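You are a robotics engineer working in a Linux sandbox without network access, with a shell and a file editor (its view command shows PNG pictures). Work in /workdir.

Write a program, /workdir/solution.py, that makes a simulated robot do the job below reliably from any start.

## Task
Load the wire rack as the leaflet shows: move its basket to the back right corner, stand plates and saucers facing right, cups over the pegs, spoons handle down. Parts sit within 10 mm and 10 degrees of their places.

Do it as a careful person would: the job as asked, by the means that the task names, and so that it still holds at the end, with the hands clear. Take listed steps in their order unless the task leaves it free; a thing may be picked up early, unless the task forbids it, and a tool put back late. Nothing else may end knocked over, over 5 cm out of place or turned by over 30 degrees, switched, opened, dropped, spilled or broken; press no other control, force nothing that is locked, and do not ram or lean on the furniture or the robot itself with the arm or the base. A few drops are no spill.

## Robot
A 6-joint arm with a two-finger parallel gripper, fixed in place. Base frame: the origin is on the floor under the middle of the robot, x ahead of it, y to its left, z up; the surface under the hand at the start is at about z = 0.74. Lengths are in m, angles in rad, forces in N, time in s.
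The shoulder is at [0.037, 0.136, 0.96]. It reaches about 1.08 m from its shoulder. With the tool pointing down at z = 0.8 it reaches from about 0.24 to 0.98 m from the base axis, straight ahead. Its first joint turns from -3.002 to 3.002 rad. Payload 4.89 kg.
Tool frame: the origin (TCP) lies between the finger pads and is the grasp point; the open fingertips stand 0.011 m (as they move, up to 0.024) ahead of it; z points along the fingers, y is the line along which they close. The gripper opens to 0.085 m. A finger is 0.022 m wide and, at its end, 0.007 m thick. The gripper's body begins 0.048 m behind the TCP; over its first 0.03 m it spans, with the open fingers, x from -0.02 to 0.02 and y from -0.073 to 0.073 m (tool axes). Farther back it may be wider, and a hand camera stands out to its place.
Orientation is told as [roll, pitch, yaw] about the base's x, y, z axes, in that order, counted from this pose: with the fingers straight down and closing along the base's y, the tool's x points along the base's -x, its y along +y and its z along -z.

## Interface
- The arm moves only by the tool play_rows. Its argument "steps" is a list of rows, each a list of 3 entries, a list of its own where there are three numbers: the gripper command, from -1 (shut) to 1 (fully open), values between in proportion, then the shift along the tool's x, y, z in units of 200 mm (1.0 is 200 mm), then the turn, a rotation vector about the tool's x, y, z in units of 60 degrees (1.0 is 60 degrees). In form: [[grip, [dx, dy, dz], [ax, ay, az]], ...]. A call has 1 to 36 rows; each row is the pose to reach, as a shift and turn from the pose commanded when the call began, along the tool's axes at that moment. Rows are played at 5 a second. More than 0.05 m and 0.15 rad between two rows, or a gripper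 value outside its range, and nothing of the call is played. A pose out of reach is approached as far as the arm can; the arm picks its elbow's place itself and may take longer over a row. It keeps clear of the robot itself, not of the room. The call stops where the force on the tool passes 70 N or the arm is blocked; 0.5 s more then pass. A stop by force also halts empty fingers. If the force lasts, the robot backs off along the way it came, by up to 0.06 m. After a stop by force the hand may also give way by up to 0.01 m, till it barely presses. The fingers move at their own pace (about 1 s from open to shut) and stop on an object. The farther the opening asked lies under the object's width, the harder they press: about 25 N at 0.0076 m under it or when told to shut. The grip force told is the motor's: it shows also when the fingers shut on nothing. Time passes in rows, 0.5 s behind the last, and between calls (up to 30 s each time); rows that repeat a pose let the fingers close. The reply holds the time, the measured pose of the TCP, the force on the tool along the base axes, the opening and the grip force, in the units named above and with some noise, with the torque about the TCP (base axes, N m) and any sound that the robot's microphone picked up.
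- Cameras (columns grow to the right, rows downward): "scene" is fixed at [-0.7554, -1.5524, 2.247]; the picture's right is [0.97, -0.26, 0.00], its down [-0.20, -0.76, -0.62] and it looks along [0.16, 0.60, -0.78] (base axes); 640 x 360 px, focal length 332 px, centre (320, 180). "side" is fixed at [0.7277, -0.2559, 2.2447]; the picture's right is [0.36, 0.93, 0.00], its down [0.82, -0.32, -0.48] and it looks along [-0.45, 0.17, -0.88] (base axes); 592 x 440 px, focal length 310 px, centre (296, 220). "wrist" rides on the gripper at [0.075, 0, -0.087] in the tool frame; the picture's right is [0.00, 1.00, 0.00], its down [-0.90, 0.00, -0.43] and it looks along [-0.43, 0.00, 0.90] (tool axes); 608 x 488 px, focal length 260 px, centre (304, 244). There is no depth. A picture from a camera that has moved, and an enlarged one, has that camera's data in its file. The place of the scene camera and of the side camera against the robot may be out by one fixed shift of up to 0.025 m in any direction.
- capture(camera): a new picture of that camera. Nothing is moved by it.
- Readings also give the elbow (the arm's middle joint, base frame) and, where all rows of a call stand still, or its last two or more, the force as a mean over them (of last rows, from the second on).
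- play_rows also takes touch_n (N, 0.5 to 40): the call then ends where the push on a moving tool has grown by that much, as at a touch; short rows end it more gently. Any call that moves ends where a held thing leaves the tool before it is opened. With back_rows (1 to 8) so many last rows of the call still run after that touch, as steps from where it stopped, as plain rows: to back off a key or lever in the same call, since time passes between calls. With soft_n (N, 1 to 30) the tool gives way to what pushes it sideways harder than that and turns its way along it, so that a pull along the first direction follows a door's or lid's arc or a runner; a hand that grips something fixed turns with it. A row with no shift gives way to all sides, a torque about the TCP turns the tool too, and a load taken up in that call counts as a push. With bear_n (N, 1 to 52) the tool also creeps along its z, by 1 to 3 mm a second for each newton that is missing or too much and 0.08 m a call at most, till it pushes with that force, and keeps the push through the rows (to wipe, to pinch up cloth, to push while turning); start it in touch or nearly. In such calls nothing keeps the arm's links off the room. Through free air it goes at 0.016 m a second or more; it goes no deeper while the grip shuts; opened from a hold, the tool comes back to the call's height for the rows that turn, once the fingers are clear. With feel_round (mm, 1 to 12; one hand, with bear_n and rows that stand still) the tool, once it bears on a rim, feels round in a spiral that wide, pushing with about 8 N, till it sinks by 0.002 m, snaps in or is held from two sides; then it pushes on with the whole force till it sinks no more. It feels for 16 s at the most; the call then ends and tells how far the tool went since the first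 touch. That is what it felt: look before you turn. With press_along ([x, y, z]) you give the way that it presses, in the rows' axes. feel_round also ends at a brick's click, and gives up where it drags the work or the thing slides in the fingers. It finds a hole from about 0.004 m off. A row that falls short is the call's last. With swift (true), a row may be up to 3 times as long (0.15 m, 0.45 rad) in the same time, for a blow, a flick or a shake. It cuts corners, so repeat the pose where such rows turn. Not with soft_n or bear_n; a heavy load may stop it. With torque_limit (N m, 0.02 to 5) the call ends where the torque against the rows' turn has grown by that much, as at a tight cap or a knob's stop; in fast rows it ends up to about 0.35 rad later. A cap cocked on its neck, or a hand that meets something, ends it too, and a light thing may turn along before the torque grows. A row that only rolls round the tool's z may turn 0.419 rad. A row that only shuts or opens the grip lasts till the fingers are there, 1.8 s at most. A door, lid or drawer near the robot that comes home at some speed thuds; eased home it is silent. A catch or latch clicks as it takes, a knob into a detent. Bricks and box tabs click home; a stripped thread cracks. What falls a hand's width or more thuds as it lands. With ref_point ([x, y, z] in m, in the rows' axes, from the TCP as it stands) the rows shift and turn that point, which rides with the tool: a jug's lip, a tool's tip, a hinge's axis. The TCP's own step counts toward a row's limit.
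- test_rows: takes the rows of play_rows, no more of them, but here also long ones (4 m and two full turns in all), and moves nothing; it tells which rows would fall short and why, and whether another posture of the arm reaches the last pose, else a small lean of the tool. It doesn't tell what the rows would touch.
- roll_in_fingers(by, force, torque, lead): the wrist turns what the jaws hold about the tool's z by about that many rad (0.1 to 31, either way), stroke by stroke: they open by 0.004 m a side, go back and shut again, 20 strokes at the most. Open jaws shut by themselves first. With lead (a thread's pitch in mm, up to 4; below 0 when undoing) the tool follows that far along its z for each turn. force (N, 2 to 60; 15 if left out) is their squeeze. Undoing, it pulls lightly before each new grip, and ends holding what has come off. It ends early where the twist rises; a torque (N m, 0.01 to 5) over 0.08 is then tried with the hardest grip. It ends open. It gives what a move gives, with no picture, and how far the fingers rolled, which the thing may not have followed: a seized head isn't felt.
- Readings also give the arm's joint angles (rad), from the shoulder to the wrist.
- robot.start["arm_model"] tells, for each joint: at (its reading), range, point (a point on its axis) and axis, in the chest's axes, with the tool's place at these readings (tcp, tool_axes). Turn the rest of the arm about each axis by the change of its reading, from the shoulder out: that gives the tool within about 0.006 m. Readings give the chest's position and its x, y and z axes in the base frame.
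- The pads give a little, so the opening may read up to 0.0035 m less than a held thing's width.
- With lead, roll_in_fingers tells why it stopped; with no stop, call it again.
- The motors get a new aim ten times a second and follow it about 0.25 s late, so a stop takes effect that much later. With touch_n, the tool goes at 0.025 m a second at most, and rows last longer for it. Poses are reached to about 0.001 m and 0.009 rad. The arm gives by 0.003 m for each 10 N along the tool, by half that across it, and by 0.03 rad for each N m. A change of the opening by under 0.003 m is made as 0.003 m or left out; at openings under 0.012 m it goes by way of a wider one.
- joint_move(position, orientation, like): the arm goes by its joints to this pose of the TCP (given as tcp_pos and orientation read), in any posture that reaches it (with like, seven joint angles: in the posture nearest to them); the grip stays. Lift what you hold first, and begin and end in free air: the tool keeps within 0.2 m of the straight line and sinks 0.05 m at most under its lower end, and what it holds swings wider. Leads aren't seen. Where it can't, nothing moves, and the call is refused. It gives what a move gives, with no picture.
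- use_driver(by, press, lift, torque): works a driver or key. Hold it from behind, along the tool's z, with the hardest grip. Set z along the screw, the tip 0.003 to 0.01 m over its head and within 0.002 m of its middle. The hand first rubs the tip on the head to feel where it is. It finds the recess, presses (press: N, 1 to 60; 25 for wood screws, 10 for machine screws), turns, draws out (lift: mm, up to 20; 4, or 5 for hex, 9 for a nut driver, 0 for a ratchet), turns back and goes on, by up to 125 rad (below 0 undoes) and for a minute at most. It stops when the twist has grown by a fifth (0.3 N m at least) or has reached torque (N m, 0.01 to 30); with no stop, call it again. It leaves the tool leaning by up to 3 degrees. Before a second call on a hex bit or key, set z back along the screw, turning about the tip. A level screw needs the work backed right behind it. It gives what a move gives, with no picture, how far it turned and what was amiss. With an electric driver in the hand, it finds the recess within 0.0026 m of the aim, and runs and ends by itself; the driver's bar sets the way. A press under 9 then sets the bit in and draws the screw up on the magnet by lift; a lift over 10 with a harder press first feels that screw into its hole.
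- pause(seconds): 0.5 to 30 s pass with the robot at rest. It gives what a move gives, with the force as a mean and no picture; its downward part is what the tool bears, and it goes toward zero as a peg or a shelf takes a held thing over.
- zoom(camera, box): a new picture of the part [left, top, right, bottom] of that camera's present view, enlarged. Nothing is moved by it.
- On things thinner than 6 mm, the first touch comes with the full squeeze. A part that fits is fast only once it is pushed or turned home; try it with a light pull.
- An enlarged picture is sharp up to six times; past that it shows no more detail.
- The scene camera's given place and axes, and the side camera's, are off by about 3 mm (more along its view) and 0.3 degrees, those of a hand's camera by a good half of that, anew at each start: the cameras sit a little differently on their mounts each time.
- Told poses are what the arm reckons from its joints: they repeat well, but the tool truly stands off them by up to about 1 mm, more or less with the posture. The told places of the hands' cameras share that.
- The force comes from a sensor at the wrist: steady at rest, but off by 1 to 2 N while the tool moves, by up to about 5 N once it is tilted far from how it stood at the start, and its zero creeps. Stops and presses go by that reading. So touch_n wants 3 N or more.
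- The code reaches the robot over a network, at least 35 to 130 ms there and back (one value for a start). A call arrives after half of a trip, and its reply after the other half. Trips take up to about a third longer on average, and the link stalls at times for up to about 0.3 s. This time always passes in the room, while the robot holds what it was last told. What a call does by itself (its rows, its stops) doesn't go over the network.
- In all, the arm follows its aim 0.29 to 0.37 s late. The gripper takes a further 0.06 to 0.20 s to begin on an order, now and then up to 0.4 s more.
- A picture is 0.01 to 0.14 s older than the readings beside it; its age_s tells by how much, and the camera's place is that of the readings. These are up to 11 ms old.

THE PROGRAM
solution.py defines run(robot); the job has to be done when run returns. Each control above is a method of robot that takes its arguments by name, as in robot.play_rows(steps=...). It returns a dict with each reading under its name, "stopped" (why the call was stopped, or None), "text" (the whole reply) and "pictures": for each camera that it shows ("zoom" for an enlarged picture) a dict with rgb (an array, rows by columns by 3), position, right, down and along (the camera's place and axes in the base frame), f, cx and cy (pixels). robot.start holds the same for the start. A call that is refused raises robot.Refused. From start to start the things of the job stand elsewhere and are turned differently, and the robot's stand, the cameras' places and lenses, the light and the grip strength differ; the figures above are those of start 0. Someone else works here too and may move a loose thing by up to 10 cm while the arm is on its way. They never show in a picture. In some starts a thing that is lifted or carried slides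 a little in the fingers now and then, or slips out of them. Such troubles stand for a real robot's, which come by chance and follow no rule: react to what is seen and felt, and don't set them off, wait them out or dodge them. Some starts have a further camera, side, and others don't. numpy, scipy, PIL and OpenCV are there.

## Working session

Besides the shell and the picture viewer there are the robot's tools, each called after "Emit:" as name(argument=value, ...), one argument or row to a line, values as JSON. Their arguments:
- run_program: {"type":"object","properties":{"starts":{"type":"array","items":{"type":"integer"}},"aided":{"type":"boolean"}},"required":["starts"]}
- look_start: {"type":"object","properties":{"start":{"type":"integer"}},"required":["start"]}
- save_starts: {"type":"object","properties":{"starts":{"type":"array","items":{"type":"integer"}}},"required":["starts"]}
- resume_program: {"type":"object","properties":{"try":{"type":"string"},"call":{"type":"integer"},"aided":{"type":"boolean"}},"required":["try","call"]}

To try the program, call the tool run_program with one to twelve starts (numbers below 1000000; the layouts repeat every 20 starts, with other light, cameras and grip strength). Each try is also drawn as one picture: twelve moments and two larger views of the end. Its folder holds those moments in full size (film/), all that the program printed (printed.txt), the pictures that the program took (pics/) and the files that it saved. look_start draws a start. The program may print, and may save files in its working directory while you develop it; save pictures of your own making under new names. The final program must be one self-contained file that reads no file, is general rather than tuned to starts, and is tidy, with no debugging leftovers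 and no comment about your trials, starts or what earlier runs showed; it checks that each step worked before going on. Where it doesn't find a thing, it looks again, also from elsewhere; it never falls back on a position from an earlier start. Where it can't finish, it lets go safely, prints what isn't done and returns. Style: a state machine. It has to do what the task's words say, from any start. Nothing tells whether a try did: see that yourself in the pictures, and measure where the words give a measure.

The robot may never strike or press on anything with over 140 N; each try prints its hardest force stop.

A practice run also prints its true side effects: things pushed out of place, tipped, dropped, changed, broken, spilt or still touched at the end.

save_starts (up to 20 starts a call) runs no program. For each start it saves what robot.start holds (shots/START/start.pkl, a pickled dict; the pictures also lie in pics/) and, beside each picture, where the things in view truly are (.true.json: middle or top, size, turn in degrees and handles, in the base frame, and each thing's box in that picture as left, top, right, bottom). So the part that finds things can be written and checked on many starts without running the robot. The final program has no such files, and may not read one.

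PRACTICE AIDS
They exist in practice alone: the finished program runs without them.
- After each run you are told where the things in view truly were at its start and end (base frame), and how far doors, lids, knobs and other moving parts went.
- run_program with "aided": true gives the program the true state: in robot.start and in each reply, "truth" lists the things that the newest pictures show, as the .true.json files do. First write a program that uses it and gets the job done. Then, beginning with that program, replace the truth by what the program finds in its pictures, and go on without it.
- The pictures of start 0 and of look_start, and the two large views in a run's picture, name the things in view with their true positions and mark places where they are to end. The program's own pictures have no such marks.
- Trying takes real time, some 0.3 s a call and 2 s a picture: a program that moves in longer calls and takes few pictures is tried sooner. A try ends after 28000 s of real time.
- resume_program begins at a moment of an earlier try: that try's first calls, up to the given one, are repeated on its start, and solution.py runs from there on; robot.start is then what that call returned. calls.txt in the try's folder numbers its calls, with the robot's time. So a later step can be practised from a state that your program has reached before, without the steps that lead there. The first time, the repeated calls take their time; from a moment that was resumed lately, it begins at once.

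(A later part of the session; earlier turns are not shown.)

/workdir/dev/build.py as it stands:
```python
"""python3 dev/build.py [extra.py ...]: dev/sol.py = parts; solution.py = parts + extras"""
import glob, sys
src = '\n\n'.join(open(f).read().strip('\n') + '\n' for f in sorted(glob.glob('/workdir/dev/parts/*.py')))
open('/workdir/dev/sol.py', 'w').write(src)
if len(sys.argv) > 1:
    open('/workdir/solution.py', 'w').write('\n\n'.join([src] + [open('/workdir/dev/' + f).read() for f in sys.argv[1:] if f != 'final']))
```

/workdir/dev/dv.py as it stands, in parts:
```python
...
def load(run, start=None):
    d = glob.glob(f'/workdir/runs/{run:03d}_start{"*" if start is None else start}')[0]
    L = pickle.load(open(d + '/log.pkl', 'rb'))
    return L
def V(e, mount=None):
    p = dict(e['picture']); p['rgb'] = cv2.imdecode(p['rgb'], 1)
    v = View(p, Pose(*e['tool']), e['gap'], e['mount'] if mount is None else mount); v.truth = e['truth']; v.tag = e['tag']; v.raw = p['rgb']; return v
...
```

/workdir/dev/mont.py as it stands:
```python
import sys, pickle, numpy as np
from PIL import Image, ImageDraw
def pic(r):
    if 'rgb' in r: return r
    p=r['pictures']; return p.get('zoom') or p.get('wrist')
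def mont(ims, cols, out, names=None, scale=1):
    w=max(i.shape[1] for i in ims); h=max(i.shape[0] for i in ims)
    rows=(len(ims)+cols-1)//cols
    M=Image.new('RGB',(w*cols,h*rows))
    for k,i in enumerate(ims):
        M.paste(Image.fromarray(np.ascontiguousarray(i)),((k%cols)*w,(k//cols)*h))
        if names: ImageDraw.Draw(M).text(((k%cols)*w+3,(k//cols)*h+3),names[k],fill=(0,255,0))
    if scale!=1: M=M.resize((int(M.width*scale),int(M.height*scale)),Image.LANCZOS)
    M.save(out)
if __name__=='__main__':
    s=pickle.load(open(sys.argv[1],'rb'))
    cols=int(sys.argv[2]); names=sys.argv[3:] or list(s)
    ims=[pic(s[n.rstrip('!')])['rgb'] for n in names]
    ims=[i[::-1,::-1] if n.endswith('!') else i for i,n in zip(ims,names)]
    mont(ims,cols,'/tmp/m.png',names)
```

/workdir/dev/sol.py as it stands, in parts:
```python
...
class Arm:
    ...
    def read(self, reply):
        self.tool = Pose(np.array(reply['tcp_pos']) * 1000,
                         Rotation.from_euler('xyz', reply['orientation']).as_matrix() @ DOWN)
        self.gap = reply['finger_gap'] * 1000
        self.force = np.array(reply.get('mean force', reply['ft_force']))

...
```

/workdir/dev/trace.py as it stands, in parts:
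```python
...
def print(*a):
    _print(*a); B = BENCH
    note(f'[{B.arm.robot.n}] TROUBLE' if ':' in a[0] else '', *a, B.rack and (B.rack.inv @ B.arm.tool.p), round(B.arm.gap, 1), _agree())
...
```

```bash
cd /workdir; sed -n 196,235p runs/021_start26/log.txt | cut -c1-190; python3 /tmp/room.py | cut -c1-200; for d in runs/021_start* runs/020_start*; do echo $d; grep -h "exam bad" $d/log.txt | grep spoon | head -4 | cut -c1-95; done
```

```text
[529] spoon 3 find 1 [ -86.5 -396.1   10.8] y0 | T[ -88 -396   13] y0 t0 [0.99, 0.2, 0.32, 0.28]
  [537] took 6.8 yaw0 [ -88.1 -396.    10.8] y0 | T[ -87 -395   13] y-1 t0 [0.93]
      [539] travel [  85.8 -120.6  213.1] 6.8 [-3.3  2.  -3.5] B T[100 -85  84] y-90 t0 S T[  99 -112  195] y-77 t90
      [541] insert [  87.9 -121.4  199.1] 6.8 [-3.6  1.5 -3.7] B T[100 -85  84] y-90 t0 S T[ 101 -113  181] y-38 t90
      [542] feel [  87.9 -121.4  170.5] 6.8 [-3.6  1.6 -3.4] B T[100 -85  84] y-90 t0 S T[ 101 -113  152] y-43 t90
      [543] feel [  88.1 -121.4  127.6] 6.8 [-3.8  1.4 -3.4] B T[100 -85  84] y-90 t0 S T[ 101 -113  109] y-87 t90
      [544] release [  88.1 -121.4  127.6] 12.9 [-3.8  1.4 -3.4] B T[101 -86  84] y-90 t0 S T[ 105 -112   96] y40 t74
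      [545] insert [  76.5 -128.2  127.8] 12.9 [-3.8  2.6 -3.2] B T[100 -85  84] y-90 t0 S T[ 104 -109   89] y59 t73
[552] spoon 3 exam bad [ 106.3 -108.7   88.3] lean[ 8. 14.] f-104 | T[ 104 -109   89] y59 t73 [0.76, 0.77, 0.77, 0.65, 0.68, 0.77]
      [553] travel [138.3 -85.7 213.5] 12.9 [-0.2  0.6  0.1] B T[100 -85  84] y-90 t0 S T[106 -58  92] y0 t93
  rack [321.3 441.2 760.1] 44.88 [0.51]
[555] basket exam GOOD [101.7 -84.7  82. ] y0.1 t0.0 | T[100 -85  84] y-90 t0 [0.51, 0.79, 0.78]
[555] TROUBLE spoon 3: there is no room for the hand [138.6 -85.5 213.5] 12.9 []
      [556] let_go [138.6 -85.3 213.6] 12.9 [-0.3  0.7  0.2] B T[100 -85  84] y-90 t0 S T[106 -58  92] y0 t93
[562] spoon 3 exam bad [ 105.6 -108.7   88. ] lean[10. 15.] f-105 | T[ 105 -109   89] y59 t73 [0.77, 0.77, 0.68, 0.63, 0.67, 0.78]
      [563] travel [138.7 -85.4 213.3] 12.9 [ 0.   0.6 -0. ] B T[100 -85  84] y-90 t0 S T[106 -58  92] y0 t93
  rack [321.5 441.4 760.1] 45.0 [0.51]
[565] basket exam GOOD [101.4 -84.9  82.1] y-0.0 t0.0 | T[100 -85  84] y-90 t0 [0.51, 0.72, 0.72]
      [566] travel [113.5 -94.4 185.1] 43.9 [0.2 2.3 0.5] B T[100 -85  84] y-90 t0 S T[ 104 -109   89] y59 t73
      [567] reach [113.5 -94.4 185.2] 43.9 [0.4 2.4 0.6] B T[100 -85  84] y-90 t0 S T[ 104 -109   89] y59 t73
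      [569] feel [ 109.9 -102.4  150.7] 43.9 [0.5 1.3 0.5] B T[100 -85  84] y-90 t0 S T[ 104 -109   89] y59 t73
      [570] close [ 110.1 -102.4  152.2] 7.5 [1.4 1.3 2.9] B T[ 94 -78  84] y-91 t0 S T[  98 -104   90] y58 t76
  [570] took 7.5 yaw-81 [ 102.1 -111.3   89.2] lean[ 6. 14.] f-174 | T[  98 -104   90] y58 t76 []
      [571] lift [112.9 -98.3 180.7] 7.5 [ 0.9  1.3 -0.7] B T[ 94 -76  84] y-90 t0 S T[101 -99 118] y59 t77
      [572] stand [ 105.3 -120.1  183.6] 7.5 [ 0.3  1.  -0.2] B T[ 94 -76  84] y-90 t0 S T[ 101 -105  122] y-66 t91
      [573] stand [  98.2 -105.9  183. ] 7.5 [0.  0.7 0.6] B T[ 96 -89  84] y-88 t0 S T[ 100 -122  121] y104 t90
      [575] feel [ 108.7 -105.8  160.6] 7.5 [-0.1  0.8  0.3] B T[101 -88  84] y-86 t0 S T[ 107 -122   99] y43 t93
      [576] feel [ 108.7 -105.6  153.8] 7.5 [0.3 0.8 1.8] B T[101 -88  84] y-86 t0 S T[ 106 -121   92] y40 t94
    touch [-0.4 -0.4 -9.3] [0.3 0.8 1.8]
      [578] feel [ 108.7 -105.5  153.8] 7.5 [0.5 1.1 2.3] B T[101 -88  84] y-86 t0 S T[ 106 -121   92] y41 t94
    touch [-0.4 -0.5 -9.3] [0.5 1.1 2.3]
    felt [0.5 0.  1.4]
      [580] seat [ 108.7 -105.5  153.8] 7.5 [0.2 0.9 2. ] B T[101 -88  84] y-86 t0 S T[ 106 -121   92] y40 t94
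      [581] release [ 108.7 -105.7  153.9] 32.0 [0.5 0.7 1.1] B T[101 -88  84] y-86 t0 S T[ 106 -121   92] y37 t94
      [582] stand [ 108.5 -105.6  188.5] 32.0 [-0.4  1.2  0. ] B T[101 -88  84] y-86 t0 S T[ 106 -121   92] y37 t94
      [583] travel [ 108.2 -105.6  212.6] 32.0 [-0.5  0.6  0.1] B T[101 -88  84] y-86 t0 S T[ 106 -121   92] y37 t94
[589] spoon 3 exam bad [ 109.3 -120.7   89.9] lean[3. 3.] f22 | T[ 106 -121   92] y37 t94 [0.85, 0.57, 0.62, 0.62, 0.41, 0.86]
      [590] travel [138.9 -85.  214.3] 32.0 [-0.4  0.6  0.3] B T[101 -88  84] y-86 t0 S T[ 106 -121   92] y37 t94
  rack [321.5 441.3 760.1] 45.03 [0.48]
[592] basket exam GOOD [101.4 -87.9  82.1] y3.8 t0.0 | T[100 -88  84] y-86 t0 [0.48, 0.71, 0.72]
spoon 1 0 first [(np.float64(4.0), 4, 0, 8)] best4 (np.float64(4.4), 4, 12, 24) best8 (np.float64(8.3), 8, 8, 24) best12 (np.float64(12.0), 12, 4, 16)
spoon 1 6 first [(np.float64(4.0), 4, 0, 0)] best4 (np.float64(4.4), 4, 12, 16) best8 (np.float64(8.2), 8, 8, 16) best12 (np.float64(12.0), 12, 8, 16)
spoon 1 -6 first [(np.float64(4.1), 4, 0, 16)] best4 (np.float64(4.5), 4, 12, 32) best8 (np.float64(8.2), 8, 4, 24) best12 (np.float64(12.1), 12, 4, 24)
spoon 1 12 first [(np.float64(4.1), 4, 0, 0)] best4 (np.float64(4.6), 4, 12, 16) best8 (np.float64(8.2), 8, 4, 8) best12 (np.float64(12.0), 12, 4, 0)
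spoon 1 -12 first [(np.float64(3.6), 4, 0, 16)] best4 (np.float64(4.6), 4, 12, 40) best8 (np.float64(8.2), 8, 4, 32) best12 (np.float64(12.0), 12, 4, 24)
spoon 1 18 first [(np.float64(4.0), 4, 0, 0)] best4 (np.float64(4.5), 4, 12, 8) best8 (np.float64(8.2), 8, 4, 0) best12 (np.float64(12.1), 12, 4, 0)
spoon 1 -18 first [(np.float64(4.0), 4, 0, 24)] best4 (np.float64(4.4), 4, 12, 40) best8 (np.float64(8.2), 8, 8, 40) best12 (np.float64(12.0), 12, 8, 40)
spoon 4 0 first [(np.float64(4.1), 4, 0, 0)] best4 (np.float64(4.1), 4, 0, 40) best8 (np.float64(8.1), 8, 0, 0) best12 (np.float64(12.0), 12, 0, 40)
spoon 4 6 first [(np.float64(4.0), 4, 0, 0)] best4 (np.float64(4.1), 4, 0, 32) best8 (np.float64(8.1), 8, 0, 32) best12 (np.float64(12.0), 12, 0, 40)
spoon 4 -6 first [(np.float64(4.0), 4, 0, 0)] best4 (np.float64(4.1), 4, 0, -8) best8 (np.float64(8.0), 8, 0, 40) best12 (np.float64(12.0), 12, 0, 40)
spoon 4 12 first [(np.float64(4.1), 4, 0, 0)] best4 (np.float64(4.1), 4, 0, 24) best8 (np.float64(8.0), 8, 0, 40) best12 (np.float64(12.0), 12, 0, 40)
spoon 4 -12 first [(np.float64(4.1), 4, 0, 0)] best4 (np.float64(4.1), 4, 0, 24) best8 (np.float64(8.0), 8, 0, 40) best12 (np.float64(12.0), 12, 0, 40)
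spoon 4 18 first [(np.float64(4.0), 4, 0, 0)] best4 (np.float64(4.1), 4, 0, -32) best8 (np.float64(8.0), 8, 0, 40) best12 (np.float64(12.0), 12, 0, 40)
spoon 4 -18 first [(np.float64(4.0), 4, 0, 0)] best4 (np.float64(4.1), 4, 0, 8) best8 (np.float64(8.0), 8, 0, 40) best12 (np.float64(12.0), 12, 0, 40)
spoon 2 0 first [(np.float64(4.2), 4, 8, -8)] best4 (np.float64(4.3), 4, 12, -8) best8 (np.float64(5.1), 8, 8, -8) best12 (np.float64(5.3), 12, 8, -8)
spoon 2 6 first [(np.float64(3.9), 4, 12, -8)] best4 (np.float64(3.9), 4, 12, -8) best8 (np.float64(4.9), 8, 12, -8) best12 (np.float64(5.2), 12, 8, -8)
spoon 2 -6 first [(np.float64(4.2), 4, 12, 0)] best4 (np.float64(4.2), 4, 12, 0) best8 (np.float64(5.0), 8, 8, 0) best12 (np.float64(5.6), 12, 8, 0)
spoon 2 12 first [(np.float64(4.2), 4, 12, -16)] best4 (np.float64(4.2), 4, 12, -16) best8 (np.float64(4.7), 8, 12, -16) best12 (np.float64(5.7), 12, 8, -16)
spoon 2 -12 first [(np.float64(4.2), 4, 12, 8)] best4 (np.float64(4.2), 4, 12, 8) best8 (np.float64(4.7), 8, 12, 8) best12 (np.float64(5.7), 12, 8, 8)
spoon 2 18 first [(np.float64(4.2), 4, 12, -24)] best4 (np.float64(4.2), 4, 12, -24) best8 (np.float64(5.0), 8, 8, -24) best12 (np.float64(5.6), 12, 8, -24)
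spoon 2 -18 first [(np.float64(3.9), 4, 12, 16)] best4 (np.float64(3.9), 4, 12, 16) best8 (np.float64(4.9), 8, 12, 16) best12 (np.float64(5.2), 12, 8, 16)
spoon 3 0 first [(np.float64(3.6), 4, 0, 24)] best4 (np.float64(4.1), 4, 0, 32) best8 (np.float64(5.4), 8, 0, 40) best12 (np.float64(5.2), 12, 8, 8)
spoon 3 6 first [(np.float64(4.1), 4, 0, 24)] best4 (np.float64(4.1), 4, 0, 24) best8 (np.float64(5.1), 8, 0, 32) best12 (np.float64(5.7), 12, 8, 0)
spoon 3 -6 first [(np.float64(4.0), 4, 0, 32)] best4 (np.float64(4.0), 4, 0, 40) best8 (np.float64(5.0), 8, 4, 32) best12 (np.float64(4.9), 12, 12, 8)
spoon 3 12 first [(np.float64(4.1), 4, 0, 16)] best4 (np.float64(4.1), 4, 0, 16) best8 (np.float64(4.9), 8, 4, 8) best12 (np.float64(5.3), 12, 0, 32)
spoon 3 -12 first [(np.float64(4.1), 4, 0, 40)] best4 (np.float64(4.1), 4, 0, 40) best8 (np.float64(4.9), 8, 4, 32) best12 (np.float64(4.7), 12, 12, 16)
spoon 3 18 first [(np.float64(4.0), 4, 0, 8)] best4 (np.float64(4.0), 4, 0, 16) best8 (np.float64(5.0), 8, 4, 8) best12 (np.float64(5.5), 12, 0, 24)
spoon 3 -18 first [(np.float64(4.5), 8, 4, 32)] best4 (np.float64(3.4), 4, 0, 40) best8 (np.float64(5.0), 8, 4, 40) best12 (np.float64(5.7), 12, 8, 24)
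runs/021_start16
[388] spoon 1 exam bad [108.1 -15.3  88.7] lean[11.  7.] f179 | T[107 -16  89] y34 t79 [0.89, 0
[445] spoon 4 exam bad [ 109.  -148.5   87.5] lean[10. 12.] f176 | T[ 107 -148   88] y48 t79 [0
[500] spoon 2 exam bad [108.1 -57.7  88.2] lean[ 11. -10.] f172 | T[107 -57  88] y-46 t78 [0.77
[555] spoon 3 exam bad [ 108.8 -111.7   88.5] lean[11.  7.] f-178 | T[ 107 -112   89] y33 t79 [
runs/021_start17
[390] spoon 1 exam bad [109.5 -15.1  87.9] lean[ 9. 14.] f-169 | T[108 -16  89] y54 t77 [0.86, 
[445] spoon 4 exam bad [ 109.5 -152.3   86.7] lean[ 11. -13.] f-175 | T[ 109 -153   89] y-51 t7
[500] spoon 2 exam bad [109.  -55.2  88.1] lean[11.  4.] f170 | T[109 -56  90] y19 t80 [0.87, 0
[555] spoon 3 exam bad [ 109.9 -108.    88.3] lean[9. 5.] f159 | T[ 108 -109   90] y26 t82 [0.8
runs/021_start18
[389] spoon 1 exam bad [108.4 -12.6  88.6] lean[11.  4.] f-172 | T[108 -12  89] y24 t79 [0.81, 
[444] spoon 4 exam bad [ 109.1 -152.2   88.3] lean[11.  7.] f178 | T[ 108 -151   89] y31 t79 [0
[517] spoon 2 exam bad [109.2 -53.2  89.2] lean[ 9. -2.] f172 | T[108 -53  89] y-9 t79 [0.85, 0
[590] spoon 3 exam bad [ 109.  -109.8   87.8] lean[11.  8.] f177 | T[ 108 -109   89] y34 t79 [0
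runs/021_start19
[392] spoon 1 exam bad [109.4 -15.8  86.2] lean[10. 14.] f-180 | T[110 -16  86] y52 t78 [0.9, 0
[447] spoon 4 exam bad [ 109.  -153.1   86.2] lean[ 10. -13.] f-177 | T[ 110 -153   87] y-51 t7
[502] spoon 2 exam bad [108.2 -55.5  86.9] lean[ 11. -11.] f-179 | T[110 -56  87] y-45 t79 [0.8
[557] spoon 3 exam bad [ 107.5 -107.8   89.3] lean[10.  1.] f-158 | T[ 109 -108   88] y4 t81 [0
runs/021_start22
[384] spoon 1 exam bad [109.  -15.4  86.8] lean[10. 11.] f-179 | T[108 -17  88] y45 t79 [0.92, 
[439] spoon 4 exam bad [ 110.  -147.5   86.9] lean[10. 12.] f177 | T[ 108 -149   88] y47 t79 [0
[494] spoon 2 exam bad [108.6 -57.5  87.4] lean[10. -9.] f173 | T[108 -59  88] y-42 t78 [0.87, 
[549] spoon 3 exam bad [ 106.7 -109.1   89.6] lean[10. -1.] f-139 | T[ 107 -110   90] y-11 t84 
runs/021_start26
[384] spoon 1 exam bad [108.1 -19.9  89.7] lean[10.  0.] f-152 | T[106 -20  91] y1 t82 [0.83, 0
[442] spoon 4 exam bad [ 109.1 -153.5   87.1] lean[ 10. -14.] f-172 | T[ 106 -153   90] y-52 t8
[497] spoon 2 exam bad [109.4 -52.6  88.9] lean[11. -3.] f-166 | T[107 -52  91] y-20 t82 [0.8, 
[552] spoon 3 exam bad [ 106.3 -108.7   88.3] lean[ 8. 14.] f-104 | T[ 104 -109   89] y59 t73 [
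runs/020_start1
[380] spoon 1 exam bad [107.8 -16.1  87. ] lean[ 9. 13.] f-163 | T[108 -16  87] y54 t76 [0.86, 
[435] spoon 4 exam bad [ 108.6 -150.2   87.6] lean[11. -0.] f-180 | T[ 109 -151   88] y-1 t79 [
[492] spoon 2 exam bad [108.7 -58.3  87.6] lean[ 9. -8.] f174 | T[109 -59  87] y-39 t78 [0.83, 
[547] spoon 3 exam bad [ 100.6 -109.6   86.8] lean[  6. -10.] f-99 | T[ 107 -115   87] y-55 t90
runs/020_start12
[388] spoon 1 exam bad [109.5 -20.7  87.3] lean[  8. -11.] f-150 | T[109 -20  89] y-48 t87 [0.9
[461] spoon 4 exam bad [ 109.8 -147.8   87.2] lean[10. 12.] f179 | T[ 111 -147   88] y48 t79 [0
[516] spoon 2 exam bad [109.5 -51.7  87.8] lean[10. -4.] f171 | T[109 -50  89] y-18 t79 [0.86, 
[571] spoon 3 exam bad [ 109.1 -106.7   89.2] lean[9. 3.] f-147 | T[ 110 -105   89] y17 t81 [0.
runs/020_start2
[380] spoon 1 exam bad [108.8 -22.   87.3] lean[ 11. -12.] f-175 | T[109 -22  89] y-48 t80 [0.8
[438] spoon 4 exam bad [ 109.2 -147.9   87. ] lean[10. 12.] f179 | T[ 109 -148   89] y47 t79 [0
[493] spoon 2 exam bad [110.5 -55.9  87.6] lean[ 10. -11.] f174 | T[110 -56  89] y-46 t78 [0.82
[548] spoon 3 exam bad [ 109.8 -115.1   87.4] lean[12. 10.] f177 | T[ 111 -115   89] y40 t79 [0
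runs/020_start7
[382] spoon 1 exam bad [109.6 -15.7  87.4] lean[9. 9.] f-169 | T[110 -17  89] y42 t78 [0.89, 0.
[439] spoon 4 exam bad [ 109.  -149.2   87.7] lean[ 9. 12.] f167 | T[ 110 -150   89] y49 t83 [0
[494] spoon 2 exam bad [109.9 -57.6  88.2] lean[ 10. -10.] f178 | T[110 -58  89] y-43 t79 [0.82
[549] spoon 3 exam bad [ 110.  -110.5   88. ] lean[10.  6.] f-165 | T[ 110 -112   90] y33 t79 [
```

```bash
cd /workdir; grep -H "TROUBLE" runs/0{14,15,16,17,18,19,20,21}*/log.txt | cut -c1-170; for f in runs/0{14,15,16,17,18,19,20,21}*/log.txt; do grep -B3 -A6 "slipped" $f | cut -c1-150 | sed "s|^|${f:5:11} |"; done | head -90
```

```text
runs/015_start0/log.txt:[27] TROUBLE g none is to be seen [  12.9 -199.8  332.9] 85.1 [0.3, 0.29, 0.33]
runs/015_start0/log.txt:[192] TROUBLE put nothing took the thing up where it should rest [-58.6  44.  157.1] 4.3 []
runs/015_start0/log.txt:[223] TROUBLE put nothing took the thing up where it should rest [-58.9  11.2 155.5] 4.3 []
runs/015_start0/log.txt:[254] TROUBLE put nothing took the thing up where it should rest [-58.8 -18.8 154.2] 4.3 []
runs/015_start0/log.txt:[445] TROUBLE pick there is no room for the hand [ -60.  -115.4  216.9] 62.5 []
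runs/015_start0/log.txt:[452] TROUBLE pick there is no room for the hand [ -59.7 -115.4  217.8] 62.5 []
runs/015_start0/log.txt:[587] TROUBLE put there is no room for the hand [ -67.1 -342.9   69.5] 6.8 []
runs/015_start0/log.txt:[604] TROUBLE pick the fingers do not hold it as they should [103.1 -65.8 148.9] 0.0 []
runs/015_start0/log.txt:[623] TROUBLE pick the fingers met something on their way down [104.2 -73.2 167.8] 40.0 []
runs/015_start0/log.txt:[739] TROUBLE pick the fingers do not hold it as they should [ 104.1 -137.3  149.7] 10.8 []
runs/015_start0/log.txt:[756] TROUBLE pick the fingers do not hold it as they should [ 103.4 -136.7  150.1] 12.4 []
runs/015_start0/log.txt:[861] TROUBLE pick the fingers do not hold it as they should [ 104.4 -131.1  149.2] 12.1 []
runs/015_start0/log.txt:[878] TROUBLE pick the fingers do not hold it as they should [ 104.4 -128.9  149.6] 12.4 []
runs/016_start0/log.txt:[330] TROUBLE cup 4: it is no longer where it was seen [ 108.3 -251.6  112.2] 70.4 [0.25]
runs/016_start0/log.txt:[340] TROUBLE cup 4: it is no longer where it was seen [ 109.2 -252.1  112.7] 70.4 [0.25]
runs/016_start0/log.txt:[350] TROUBLE cup 4: it is no longer where it was seen [ 107.8 -252.4  112. ] 70.4 [0.27]
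runs/016_start0/log.txt:[360] TROUBLE cup 4: it is no longer where it was seen [ 108.3 -251.9  111.3] 70.4 [0.29]
runs/016_start0/log.txt:[370] TROUBLE cup 4: it is no longer where it was seen [ 107.4 -252.   112. ] 70.4 [0.27]
runs/016_start0/log.txt:[380] TROUBLE cup 4: it is no longer where it was seen [ 108.  -251.9  112.5] 70.4 [0.29]
runs/016_start0/log.txt:[390] TROUBLE cup 4: it is no longer where it was seen [ 108.  -252.8  112.2] 70.4 [0.29]
runs/016_start0/log.txt:[397] TROUBLE cup 4: none is to be seen [ 14.1 -49.6 361.4] 70.4 [0.44, 0.35, 0.27, 0.35, 0.21, 0.06]
runs/016_start0/log.txt:[822] TROUBLE spoon 2: there is no room for the hand [ -67.8 -289.5   68.5] 6.8 []
runs/016_start0/log.txt:[822] TROUBLE spoon 2: there is no room for the hand [ -67.8 -289.5   68.5] 6.8 []
runs/016_start0/log.txt:[841] TROUBLE spoon 2: there is no room for the hand [ -67.7 -290.    69.2] 6.8 []
runs/016_start0/log.txt:[841] TROUBLE spoon 2: there is no room for the hand [ -67.7 -290.    69.2] 6.8 []
runs/016_start0/log.txt:[860] TROUBLE spoon 2: there is no room for the hand [ -66.4 -290.8   68.3] 6.8 []
runs/016_start0/log.txt:[860] TROUBLE spoon 2: there is no room for the hand [ -66.4 -290.8   68.3] 6.8 []
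runs/016_start0/log.txt:[879] TROUBLE spoon 2: there is no room for the hand [ -66.3 -290.9   68.8] 6.8 []
runs/016_start0/log.txt:[879] TROUBLE spoon 2: there is no room for the hand [ -66.3 -290.9   68.8] 6.8 []
runs/016_start0/log.txt:[898] TROUBLE spoon 2: there is no room for the hand [ -65.7 -291.1   68.5] 6.8 []
runs/016_start0/log.txt:[898] TROUBLE spoon 2: there is no room for the hand [ -65.7 -291.1   68.5] 6.8 []
runs/016_start0/log.txt:[919] TROUBLE spoon 2: there is no room for the hand [ -67.3 -291.2   69.4] 6.8 []
runs/016_start0/log.txt:[919] TROUBLE spoon 2: there is no room for the hand [ -67.3 -291.2   69.4] 6.8 []
runs/016_start0/log.txt:[938] TROUBLE spoon 2: there is no room for the hand [ -66.1 -292.1   69. ] 6.8 []
runs/016_start0/log.txt:[938] TROUBLE spoon 2: there is no room for the hand [ -66.1 -292.1   69. ] 6.8 []
runs/016_start0/log.txt:[957] TROUBLE spoon 2: there is no room for the hand [ -65.6 -292.5   69.1] 6.8 []
runs/016_start0/log.txt:[957] TROUBLE spoon 2: there is no room for the hand [ -65.6 -292.5   69.1] 6.8 []
runs/016_start0/log.txt:[1108] TROUBLE Not done: cup 4, spoon 1, spoon 2 [  90.5 -129.4  329.5] 32.0 []
runs/016_start11/log.txt:[115] TROUBLE plate 3: a pose is out of reach [-30.8 429.1 325.2] 4.0 []
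runs/016_start11/log.txt:[326] TROUBLE cup 4: it is no longer where it was seen [ 109.  -252.8  112.5] 70.0 [0.25]
runs/016_start11/log.txt:[336] TROUBLE cup 4: it is no longer where it was seen [ 108.5 -252.6  112.3] 70.0 [0.25]
runs/016_start11/log.txt:[346] TROUBLE cup 4: it is no longer where it was seen [ 108.2 -253.   112.1] 70.0 [0.25]
runs/016_start11/log.txt:[356] TROUBLE cup 4: it is no longer where it was seen [ 108.  -253.8  112.4] 70.0 [0.27]
runs/016_start11/log.txt:[363] TROUBLE cup 4: none is to be seen [ 16.  -50.3 361.9] 70.0 [0.54, 0.48, 0.48, 0.37, 0.33, 0.37]
runs/016_start11/log.txt:[542] TROUBLE spoon 2: there is no room for the hand [ -67.  -288.5   68.9] 6.4 []
runs/016_start11/log.txt:[542] TROUBLE spoon 2: there is no room for the hand [ -67.  -288.5   68.9] 6.4 []
runs/016_start11/log.txt:[561] TROUBLE spoon 2: there is no room for the hand [ -66.7 -287.7   68.4] 6.8 []
runs/016_start11/log.txt:[561] TROUBLE spoon 2: there is no room for the hand [ -66.7 -287.7   68.4] 6.8 []
runs/016_start11/log.txt:[580] TROUBLE spoon 2: there is no room for the hand [ -67.3 -286.6   68.6] 6.8 []
runs/016_start11/log.txt:[580] TROUBLE spoon 2: there is no room for the hand [ -67.3 -286.6   68.6] 6.8 []
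runs/016_start11/log.txt:[599] TROUBLE spoon 2: there is no room for the hand [ -66.2 -285.7   69. ] 6.8 []
runs/016_start11/log.txt:[599] TROUBLE spoon 2: there is no room for the hand [ -66.2 -285.7   69. ] 6.8 []
runs/016_start11/log.txt:[618] TROUBLE spoon 2: there is no room for the hand [ -66.4 -285.    69.4] 6.4 []
runs/016_start11/log.txt:[618] TROUBLE spoon 2: there is no room for the hand [ -66.4 -285.    69.4] 6.4 []
runs/016_start11/log.txt:[637] TROUBLE spoon 2: there is no room for the hand [ -67.  -284.4   68.4] 6.8 []
runs/016_start11/log.txt:[637] TROUBLE spoon 2: there is no room for the hand [ -67.  -284.4   68.4] 6.8 []
runs/016_start11/log.txt:[656] TROUBLE spoon 2: there is no room for the hand [ -65.7 -283.4   68.9] 6.4 []
runs/016_start11/log.txt:[656] TROUBLE spoon 2: there is no room for the hand [ -65.7 -283.4   68.9] 6.4 []
runs/016_start11/log.txt:[675] TROUBLE spoon 2: there is no room for the hand [ -67.  -240.8   68.5] 7.2 []
runs/016_start11/log.txt:[675] TROUBLE spoon 2: there is no room for the hand [ -67.  -240.8   68.5] 7.2 []
runs/016_start11/log.txt:[793] TROUBLE Not done: cup 4, spoon 2 [ 74.6 -59.  328.7] 32.0 []
runs/018_start11/log.txt:[22] TROUBLE cup 4: nothing took the thing up where it should rest [ -91.5 -130.5   63.6] 51.2 []
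runs/018_start11/log.txt:[29] TROUBLE cup 4: nothing took the thing up where it should rest [ -91.6 -130.1   63.7] 51.2 []
runs/019_start15/log.txt:[266] TROUBLE cup 2: it is no longer where it was seen [ 118.3 -265.5   91.8] 70.4 [0.0]
runs/019_start15/log.txt:[547] TROUBLE spoon 3: none is to be seen [ -64.4 -249.5  253.1] 32.0 []
runs/019_start15/log.txt:[558] TROUBLE spoon 3: none is to be seen [ -63.8 -249.2  253.3] 32.0 []
runs/019_start15/log.txt:[621] TROUBLE Not done: spoon 3 [ 72.3 -58.4 328.7] 32.0 []
runs/019_start6/log.txt:[326] TROUBLE cup 4: it is no longer where it was seen [ 118.  -363.8   91.6] 70.4 [0.0]
runs/019_start6/log.txt:[674] TROUBLE spoon 2: there is no room for the hand [ -67.  -242.7   70.5] 7.2 []
runs/019_start6/log.txt:[674] TROUBLE spoon 2: there is no room for the hand [ -67.  -242.7   70.5] 7.2 []
runs/019_start6/log.txt:[753] TROUBLE spoon 2: none is to be seen [ -65.5 -248.9  252.8] 32.0 [0.55, 0.4]
runs/019_start6/log.txt:[925] TROUBLE Not done: spoon 1, spoon 2 [ 92.7 -35.5 330.7] 32.0 []
runs/020_start1/log.txt:[550] TROUBLE spoon 3: there is no room for the hand [139.2 -85.  214. ] 10.9 []
runs/020_start1/log.txt:[566] TROUBLE spoon 3: there is no room for the hand [138.6 -84.4 214.3] 10.9 []
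runs/020_start12/log.txt:[430] TROUBLE spoon 4: it slipped out of the fingers [ -67.9 -290.2   70. ] 0.0 []
runs/020_start2/log.txt:[866] TROUBLE Not done: spoon 1 [ 72.  -20.1 328.1] 32.1 []
runs/021_start16/log.txt:[297] TROUBLE cup 3: it is no longer where it was seen [  30.4 -365.    92.1] 70.9 [0.06]
runs/021_start17/log.txt:[235] TROUBLE cup 1: it is no longer where it was seen [  30.5 -265.5   92.6] 70.1 [0.02]
runs/021_start18/log.txt:[235] TROUBLE cup 1: it is no longer where it was seen [  30.9 -264.8   92.6] 70.0 [0.06]
runs/021_start18/log.txt:[250] TROUBLE cup 1: it slipped out of the fingers [ 118.5 -264.3   94. ] 44.4 []
runs/021_start18/log.txt:[486] TROUBLE spoon 2: it slipped out of the fingers [ -66.5 -343.5   69.2] 0.0 []
runs/021_start18/log.txt:[559] TROUBLE spoon 3: it slipped out of the fingers [ -66.2 -396.6   69.6] 0.0 []
runs/021_start19/log.txt:[270] TROUBLE cup 2: it is no longer where it was seen [ 117.2 -264.2   92.2] 70.4 [0.0]
runs/021_start26/log.txt:[47] TROUBLE plate 1: it is no longer where it was seen [-31.2 278.4 201.2] 24.5 [0.3]
runs/021_start26/log.txt:[555] TROUBLE spoon 3: there is no room for the hand [138.6 -85.5 213.5] 12.9 []
020_start12 [418] basket exam GOOD [102.5 -85.3  82.1] y0.1 t0.0 | T[103 -84  82] y-90 t0 [0.45, 0.91, 0.91]
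020_start12 [420] spoon 4 find 3 [ -86.7 -289.6   10.8] y0 | T[ -86 -288   11] y0 t0 [0.99, 0.97, 1.0, 0.3, 0.26, 0.23]
020_start12   [428] took 6.7 yaw-0 [ -86.9 -289.9   10.8] y-0 | T[ -85 -289   11] y0 t0 [0.98]
020_start12 [430] TROUBLE spoon 4: it slipped out of the fingers [ -67.9 -290.2   70. ] 0.0 []
020_start12       [434] travel [138.9 -84.5 214.1] 17.9 [ 0.  -0.5 -0.4] B T[103 -84  82] y-90 t0 S T[108 -21  90] y0 t94
020_start12   rack [587.4 133.2 761.6] 0.0 [0.45]
020_start12 [436] basket exam GOOD [102.4 -85.3  82.1] y0.0 t0.0 | T[103 -84  82] y-90 t0 [0.45, 0.92, 0.92]
020_start12 [438] spoon 4 find 3 [ -90.4 -290.3   10.8] y-2 | T[ -89 -289   11] y-1 t0 [1.0, 0.33, 0.97, 0.97, 0.25, 0.28]
020_start12   [446] took 6.7 yaw-1 [ -91.  -290.4   10.8] y-2 | T[ -89 -291   11] y0 t1 [0.98]
020_start12       [448] travel [  86.9 -153.3  213.1] 6.7 [0.9 0.9 0.5] B T[103 -84  82] y-90 t0 S T[ 106 -153  194] y78 t90
021_start18 [235] TROUBLE cup 1: it is no longer where it was seen [  30.9 -264.8   92.6] 70.0 [0.06]
021_start18 [240] cup 1 find 4 [ 118.  -264.7   30.1] t0.0 | T[ 118 -264   30] y-90 t0 [0.67, 0.58, 0.79, 0.62]
021_start18   [248] took 51.6 yaw45 [ 118.6 -264.2   29.6] t0.1 | T[ 118 -264   30] y-90 t0 [0.73, 0.67]
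021_start18 [250] TROUBLE cup 1: it slipped out of the fingers [ 118.5 -264.3   94. ] 44.4 []
021_start18   rack [638.3 184.3 761.9] 0.01 [0.32]
021_start18   hand [ 83.8 124.1 145.2] t1.6 | T[ 84 126 141] y-90 t1 [0.48, 0.29, 0.57, 0.32]
021_start18     touch [ -0.2   0.5 -13.7] [0.  0.8 0.6]
021_start18     touch [ -0.2   0.5 -13.8] [0.5 0.5 1.1]
021_start18     felt [ 0.3 -0.2  1.3]
021_start18 [268] cup 1 exam GOOD [ 85.9 126.   49.5] t0.8 | T[ 85 127  50] y-90 t0 [0.93]
021_start18 --
021_start18 [474] basket exam GOOD [101.5 -83.8  82.1] y-0.1 t0.0 | T[101 -83  82] y-90 t0 [0.45, 0.88, 0.88]
021_start18 [476] spoon 2 find 2 [ -86.3 -342.8   10.8] y0 | T[ -86 -343   11] y0 t0 [1.0, 0.2, 1.0, 0.33, 0.25, 0.26]
021_start18   [484] took 6.8 yaw-0 [ -86.4 -343.1   10.8] y-0 | T[ -86 -344   11] y1 t0 [0.93]
021_start18 [486] TROUBLE spoon 2: it slipped out of the fingers [ -66.5 -343.5   69.2] 0.0 []
021_start18       [490] travel [138.4 -84.  213.9] 18.0 [-0.9 -0.1  1. ] B T[101 -83  82] y-90 t0 S T[106 -19  90] y0 t95
021_start18   rack [638.4 184.2 761.9] -0.06 [0.44]
021_start18 [492] basket exam GOOD [101.6 -83.9  82.1] y-0.0 t0.0 | T[101 -83  82] y-90 t0 [0.44, 0.82, 0.82]
021_start18 [494] spoon 2 find 2 [ -90.4 -342.8   10.8] y-1 | T[ -91 -342   11] y-1 t0 [0.99, 1.0, 0.3, 0.23, 0.28]
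021_start18   [502] took 6.8 yaw-1 [ -91.1 -343.2   10.8] y-1 | T[ -91 -343   11] y-1 t0 [0.88]
021_start18       [504] travel [ 84.4 -37.  213.9] 6.8 [-2.5 -0.7 -0.8] B T[101 -83  82] y-90 t0 S T[103 -42 196] y91 t91
021_start18 --
021_start18 [547] basket exam GOOD [101.2 -84.   82. ] y-0.0 t0.0 | T[101 -83  82] y-90 t0 [0.45, 0.81, 0.81]
021_start18 [549] spoon 3 find 1 [ -86.5 -396.    10.8] y0 | T[ -86 -395   11] y0 t0 [0.99, 0.2, 0.33, 0.32]
021_start18   [557] took 6.8 yaw0 [ -86.8 -396.1   10.8] y-0 | T[ -86 -396   11] y1 t0 [0.93]
021_start18 [559] TROUBLE spoon 3: it slipped out of the fingers [ -66.2 -396.6   69.6] 0.0 []
021_start18       [563] travel [138.  -83.8 213.3] 18.0 [-0.4  0.3  0.1] B T[101 -83  82] y-90 t0 S T[106 -55  90] y0 t95
021_start18   rack [638.  184.1 761.9] -0.05 [0.45]
021_start18 [565] basket exam GOOD [101.8 -83.9  82. ] y-0.0 t0.0 | T[101 -83  82] y-90 t0 [0.45, 0.8, 0.8]
021_start18 [567] spoon 3 find 1 [ -97.3 -398.3   10.8] y-6 | T[ -98 -397   11] y-6 t0 [0.94, 0.32, 0.32]
021_start18   [575] took 6.8 yaw-6 [ -97.6 -398.5   10.8] y-6 | T[ -98 -399   11] y-5 t0 [0.98]
021_start18       [577] travel [  87.  -118.5  212.2] 6.8 [-0.9 -2.3 -2.1] B T[101 -83  82] y-90 t0 S T[ 103 -111  192] y67 t90grep: runs/014*/log.txt: No such file or directory
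grep: runs/014*/log.txt: No such file or directory
```

```bash
cd /workdir; grep -n "spoon" runs/019_start15/log.txt | grep -v "^[0-9]*:      " | cut -c1-150 | head -30; grep -h "find" runs/02*/log.txt | grep -E "spoon|plate|saucer|basket" | sed -E 's/.*\] (\w+) ?[0-9]? find.*T\[ *(-?[0-9]+) +(-?[0-9]+) +(-?[0-9]+)\].*/\1 \2 \3 \4/' | awk '{print $1, int($2/6)*6, int($3/6)*6}' | sort | uniq -c; ls runs/021_start18 runs/021_start18/film | head -40
```

```text
93:[365] spoon 1 find 1 [ -86.2 -236.9   10.8] y0 | T[ -86 -236   11] y0 t0 [0.93]
101:[388] spoon 1 exam bad [110.  -14.9  87.8] lean[11. -1.] f-169 | T[112 -14  89] y-7 t80 [0.93, 0.49, 0.47]
123:[415] spoon 1 exam GOOD [107.6 -20.   89.6] lean[ 5. -0.] f-1 | T[110 -19  90] y1 t95 [0.92, 0.42, 0.83]
127:[423] spoon 4 find 2 [ -86.3 -343.    10.8] y-0 | T[ -86 -343   11] y0 t0 [0.63, 0.62, 0.36, 0.39]
135:[446] spoon 4 exam bad [ 109.6 -153.    86.6] lean[ 10. -14.] f-179 | T[ 111 -152   87] y-52 t79 [0.83, 0.55, 0.45]
157:[473] spoon 4 exam GOOD [ 107.5 -151.9   89.3] lean[5. 0.] f-0 | T[ 109 -152   90] y0 t95 [0.86, 0.91, 0.56]
161:[481] spoon 2 find 1 [ -86.  -289.5   10.8] y0 | T[ -86 -289   11] y0 t0 [0.63]
169:[504] spoon 2 exam bad [110.3 -55.6  87.3] lean[ 11. -10.] f177 | T[112 -55  88] y-44 t79 [0.58, 0.77, 0.42]
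191:[537] spoon 2 exam GOOD [107.2 -57.8  89.3] lean[6. 0.] f2 | T[108 -57  90] y0 t95 [0.49, 0.58, 0.64, 0.83, 0.54, 0.61]
195:[547] TROUBLE spoon 3: none is to be seen [ -64.4 -249.5  253.1] 32.0 []
199:[558] TROUBLE spoon 3: none is to be seen [ -63.8 -249.2  253.3] 32.0 []
212:[614] spoon 1 exam GOOD [108.2 -21.1  89.4] lean[4. 0.] f-1 | T[110 -20  90] y0 t95 [0.89, 0.48, 0.51]
213:[620] spoon 4 exam GOOD [ 107.3 -152.8   89.6] lean[ 5. -0.] f-0 | T[ 109 -152   90] y0 t95 [0.89, 0.87, 0.84]
214:[621] TROUBLE Not done: spoon 3 [ 72.3 -58.4 328.7] 32.0 []
     10 basket -54 54
      3 plate -24 258
      4 plate -24 294
      3 plate -24 396
      8 plate -30 258
      6 plate -30 294
      7 plate -30 396
      3 saucer -24 222
      3 saucer -24 324
      1 saucer -24 360
      7 saucer -30 222
      7 saucer -30 324
      9 saucer -30 360
     10 spoon -84 -234
     11 spoon -84 -288
      1 spoon -84 -336
      9 spoon -84 -342
      3 spoon -84 -390
      7 spoon -84 -396
      1 spoon -90 -342
      1 spoon -96 -396
runs/021_start18:
calls.txt
film
film.png
log.pkl
log.txt
pics
printed.txt
solution.py
way.pkl

runs/021_start18/film:
00_0s.png
01_45s.png
02_81s.png
03_125s.png
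04_175s.png
05_254s.png
06_391s.png
07_543s.png
08_707s.png
09_832s.png
10_973s.png
11_1126s.png
```

View /workdir/start0/pics/000_side.png

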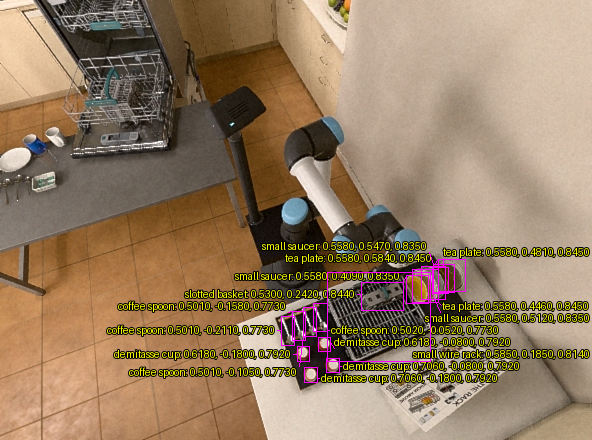

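```bash
cd /workdir; cat > /tmp/a.py <<'E'
exec(open('/workdir/dev/dv.py').read())
L=load(21,18)
es=[e for e in L if e.get('place','') and 'spoon' in e['place'] and e['tag'].startswith('find')]
print([(e['n'],e['tag']) for e in es])
ims=[V(e).raw for e in (es[0],es[-1])]
cv2.imwrite('/tmp/m.png',np.hstack(ims)[...,::-1])
E
python3 /tmp/a.py
```

```text
[]Traceback (most recent call last):
  File "/tmp/a.py", line 5, in <module>
    ims=[V(e).raw for e in (es[0],es[-1])]
                            ~~^^^
IndexError: list index out of range
```

View /tmp/m.png

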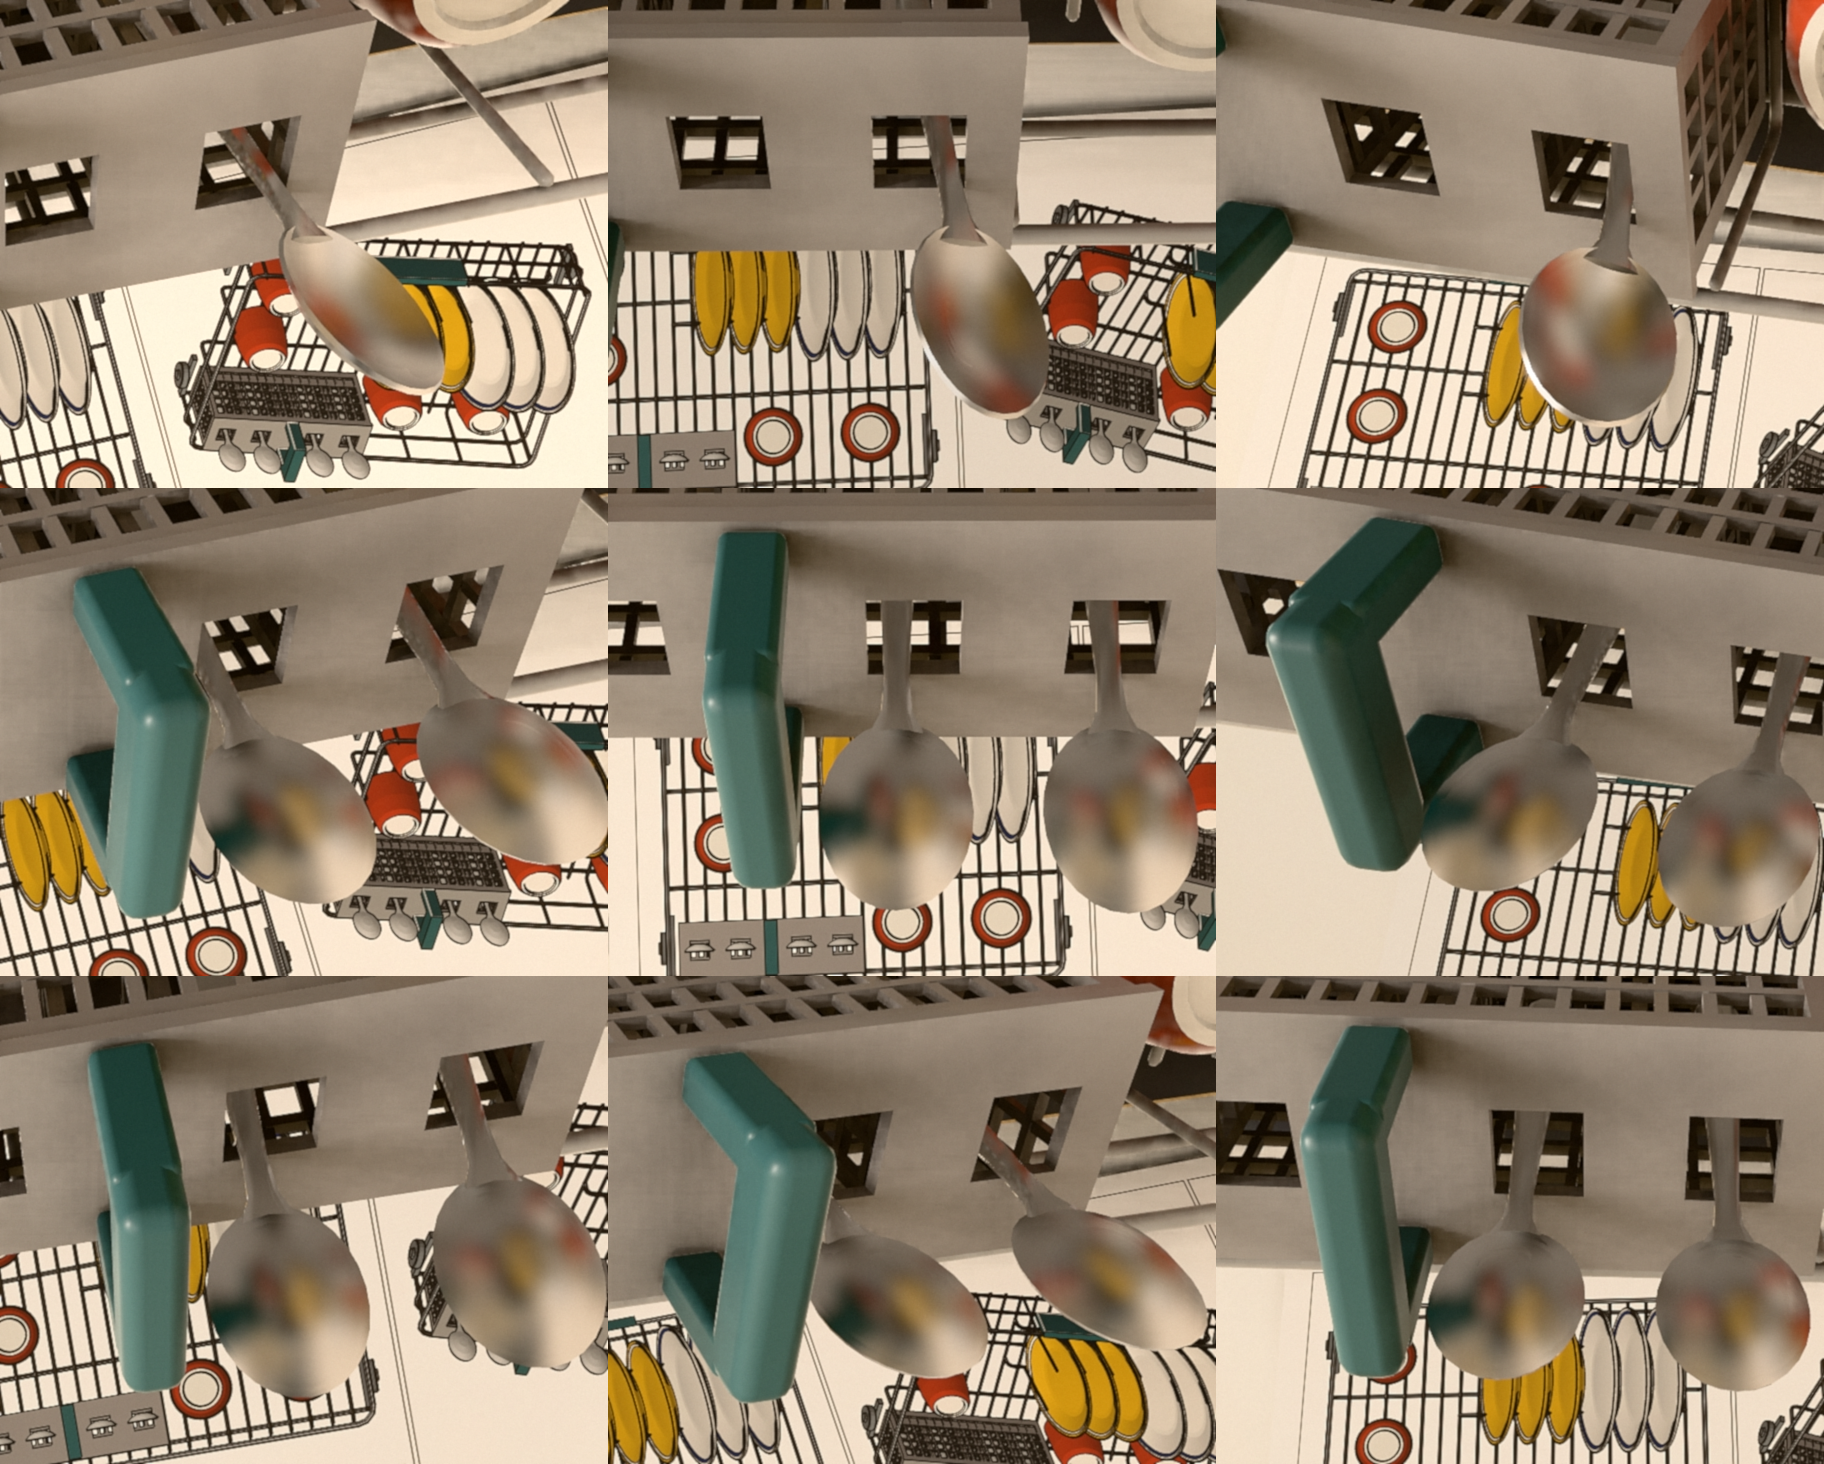

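```bash
cd /workdir; cat > /tmp/a.py <<'E'
exec(open('/workdir/dev/dv.py').read())
L=load(21,18)
es=[e for e in L if e.get('place','') and 'spoon' in e['place'] and 'find' in e['tag']]
print([(e['n'],e['tag']) for e in es])
ims=[V(e).raw for e in (es[0],es[-1])]
cv2.imwrite('/tmp/m.png',np.hstack(ims)[...,::-1])
E
python3 /tmp/a.py
```

```text
[(366, '_vo2/find/find'), (421, '_vo2/find/find'), (476, '_vo2/find/find'), (494, '_vo2/find/find'), (549, '_vo2/find/find'), (567, '_vo2/find/find')]
```

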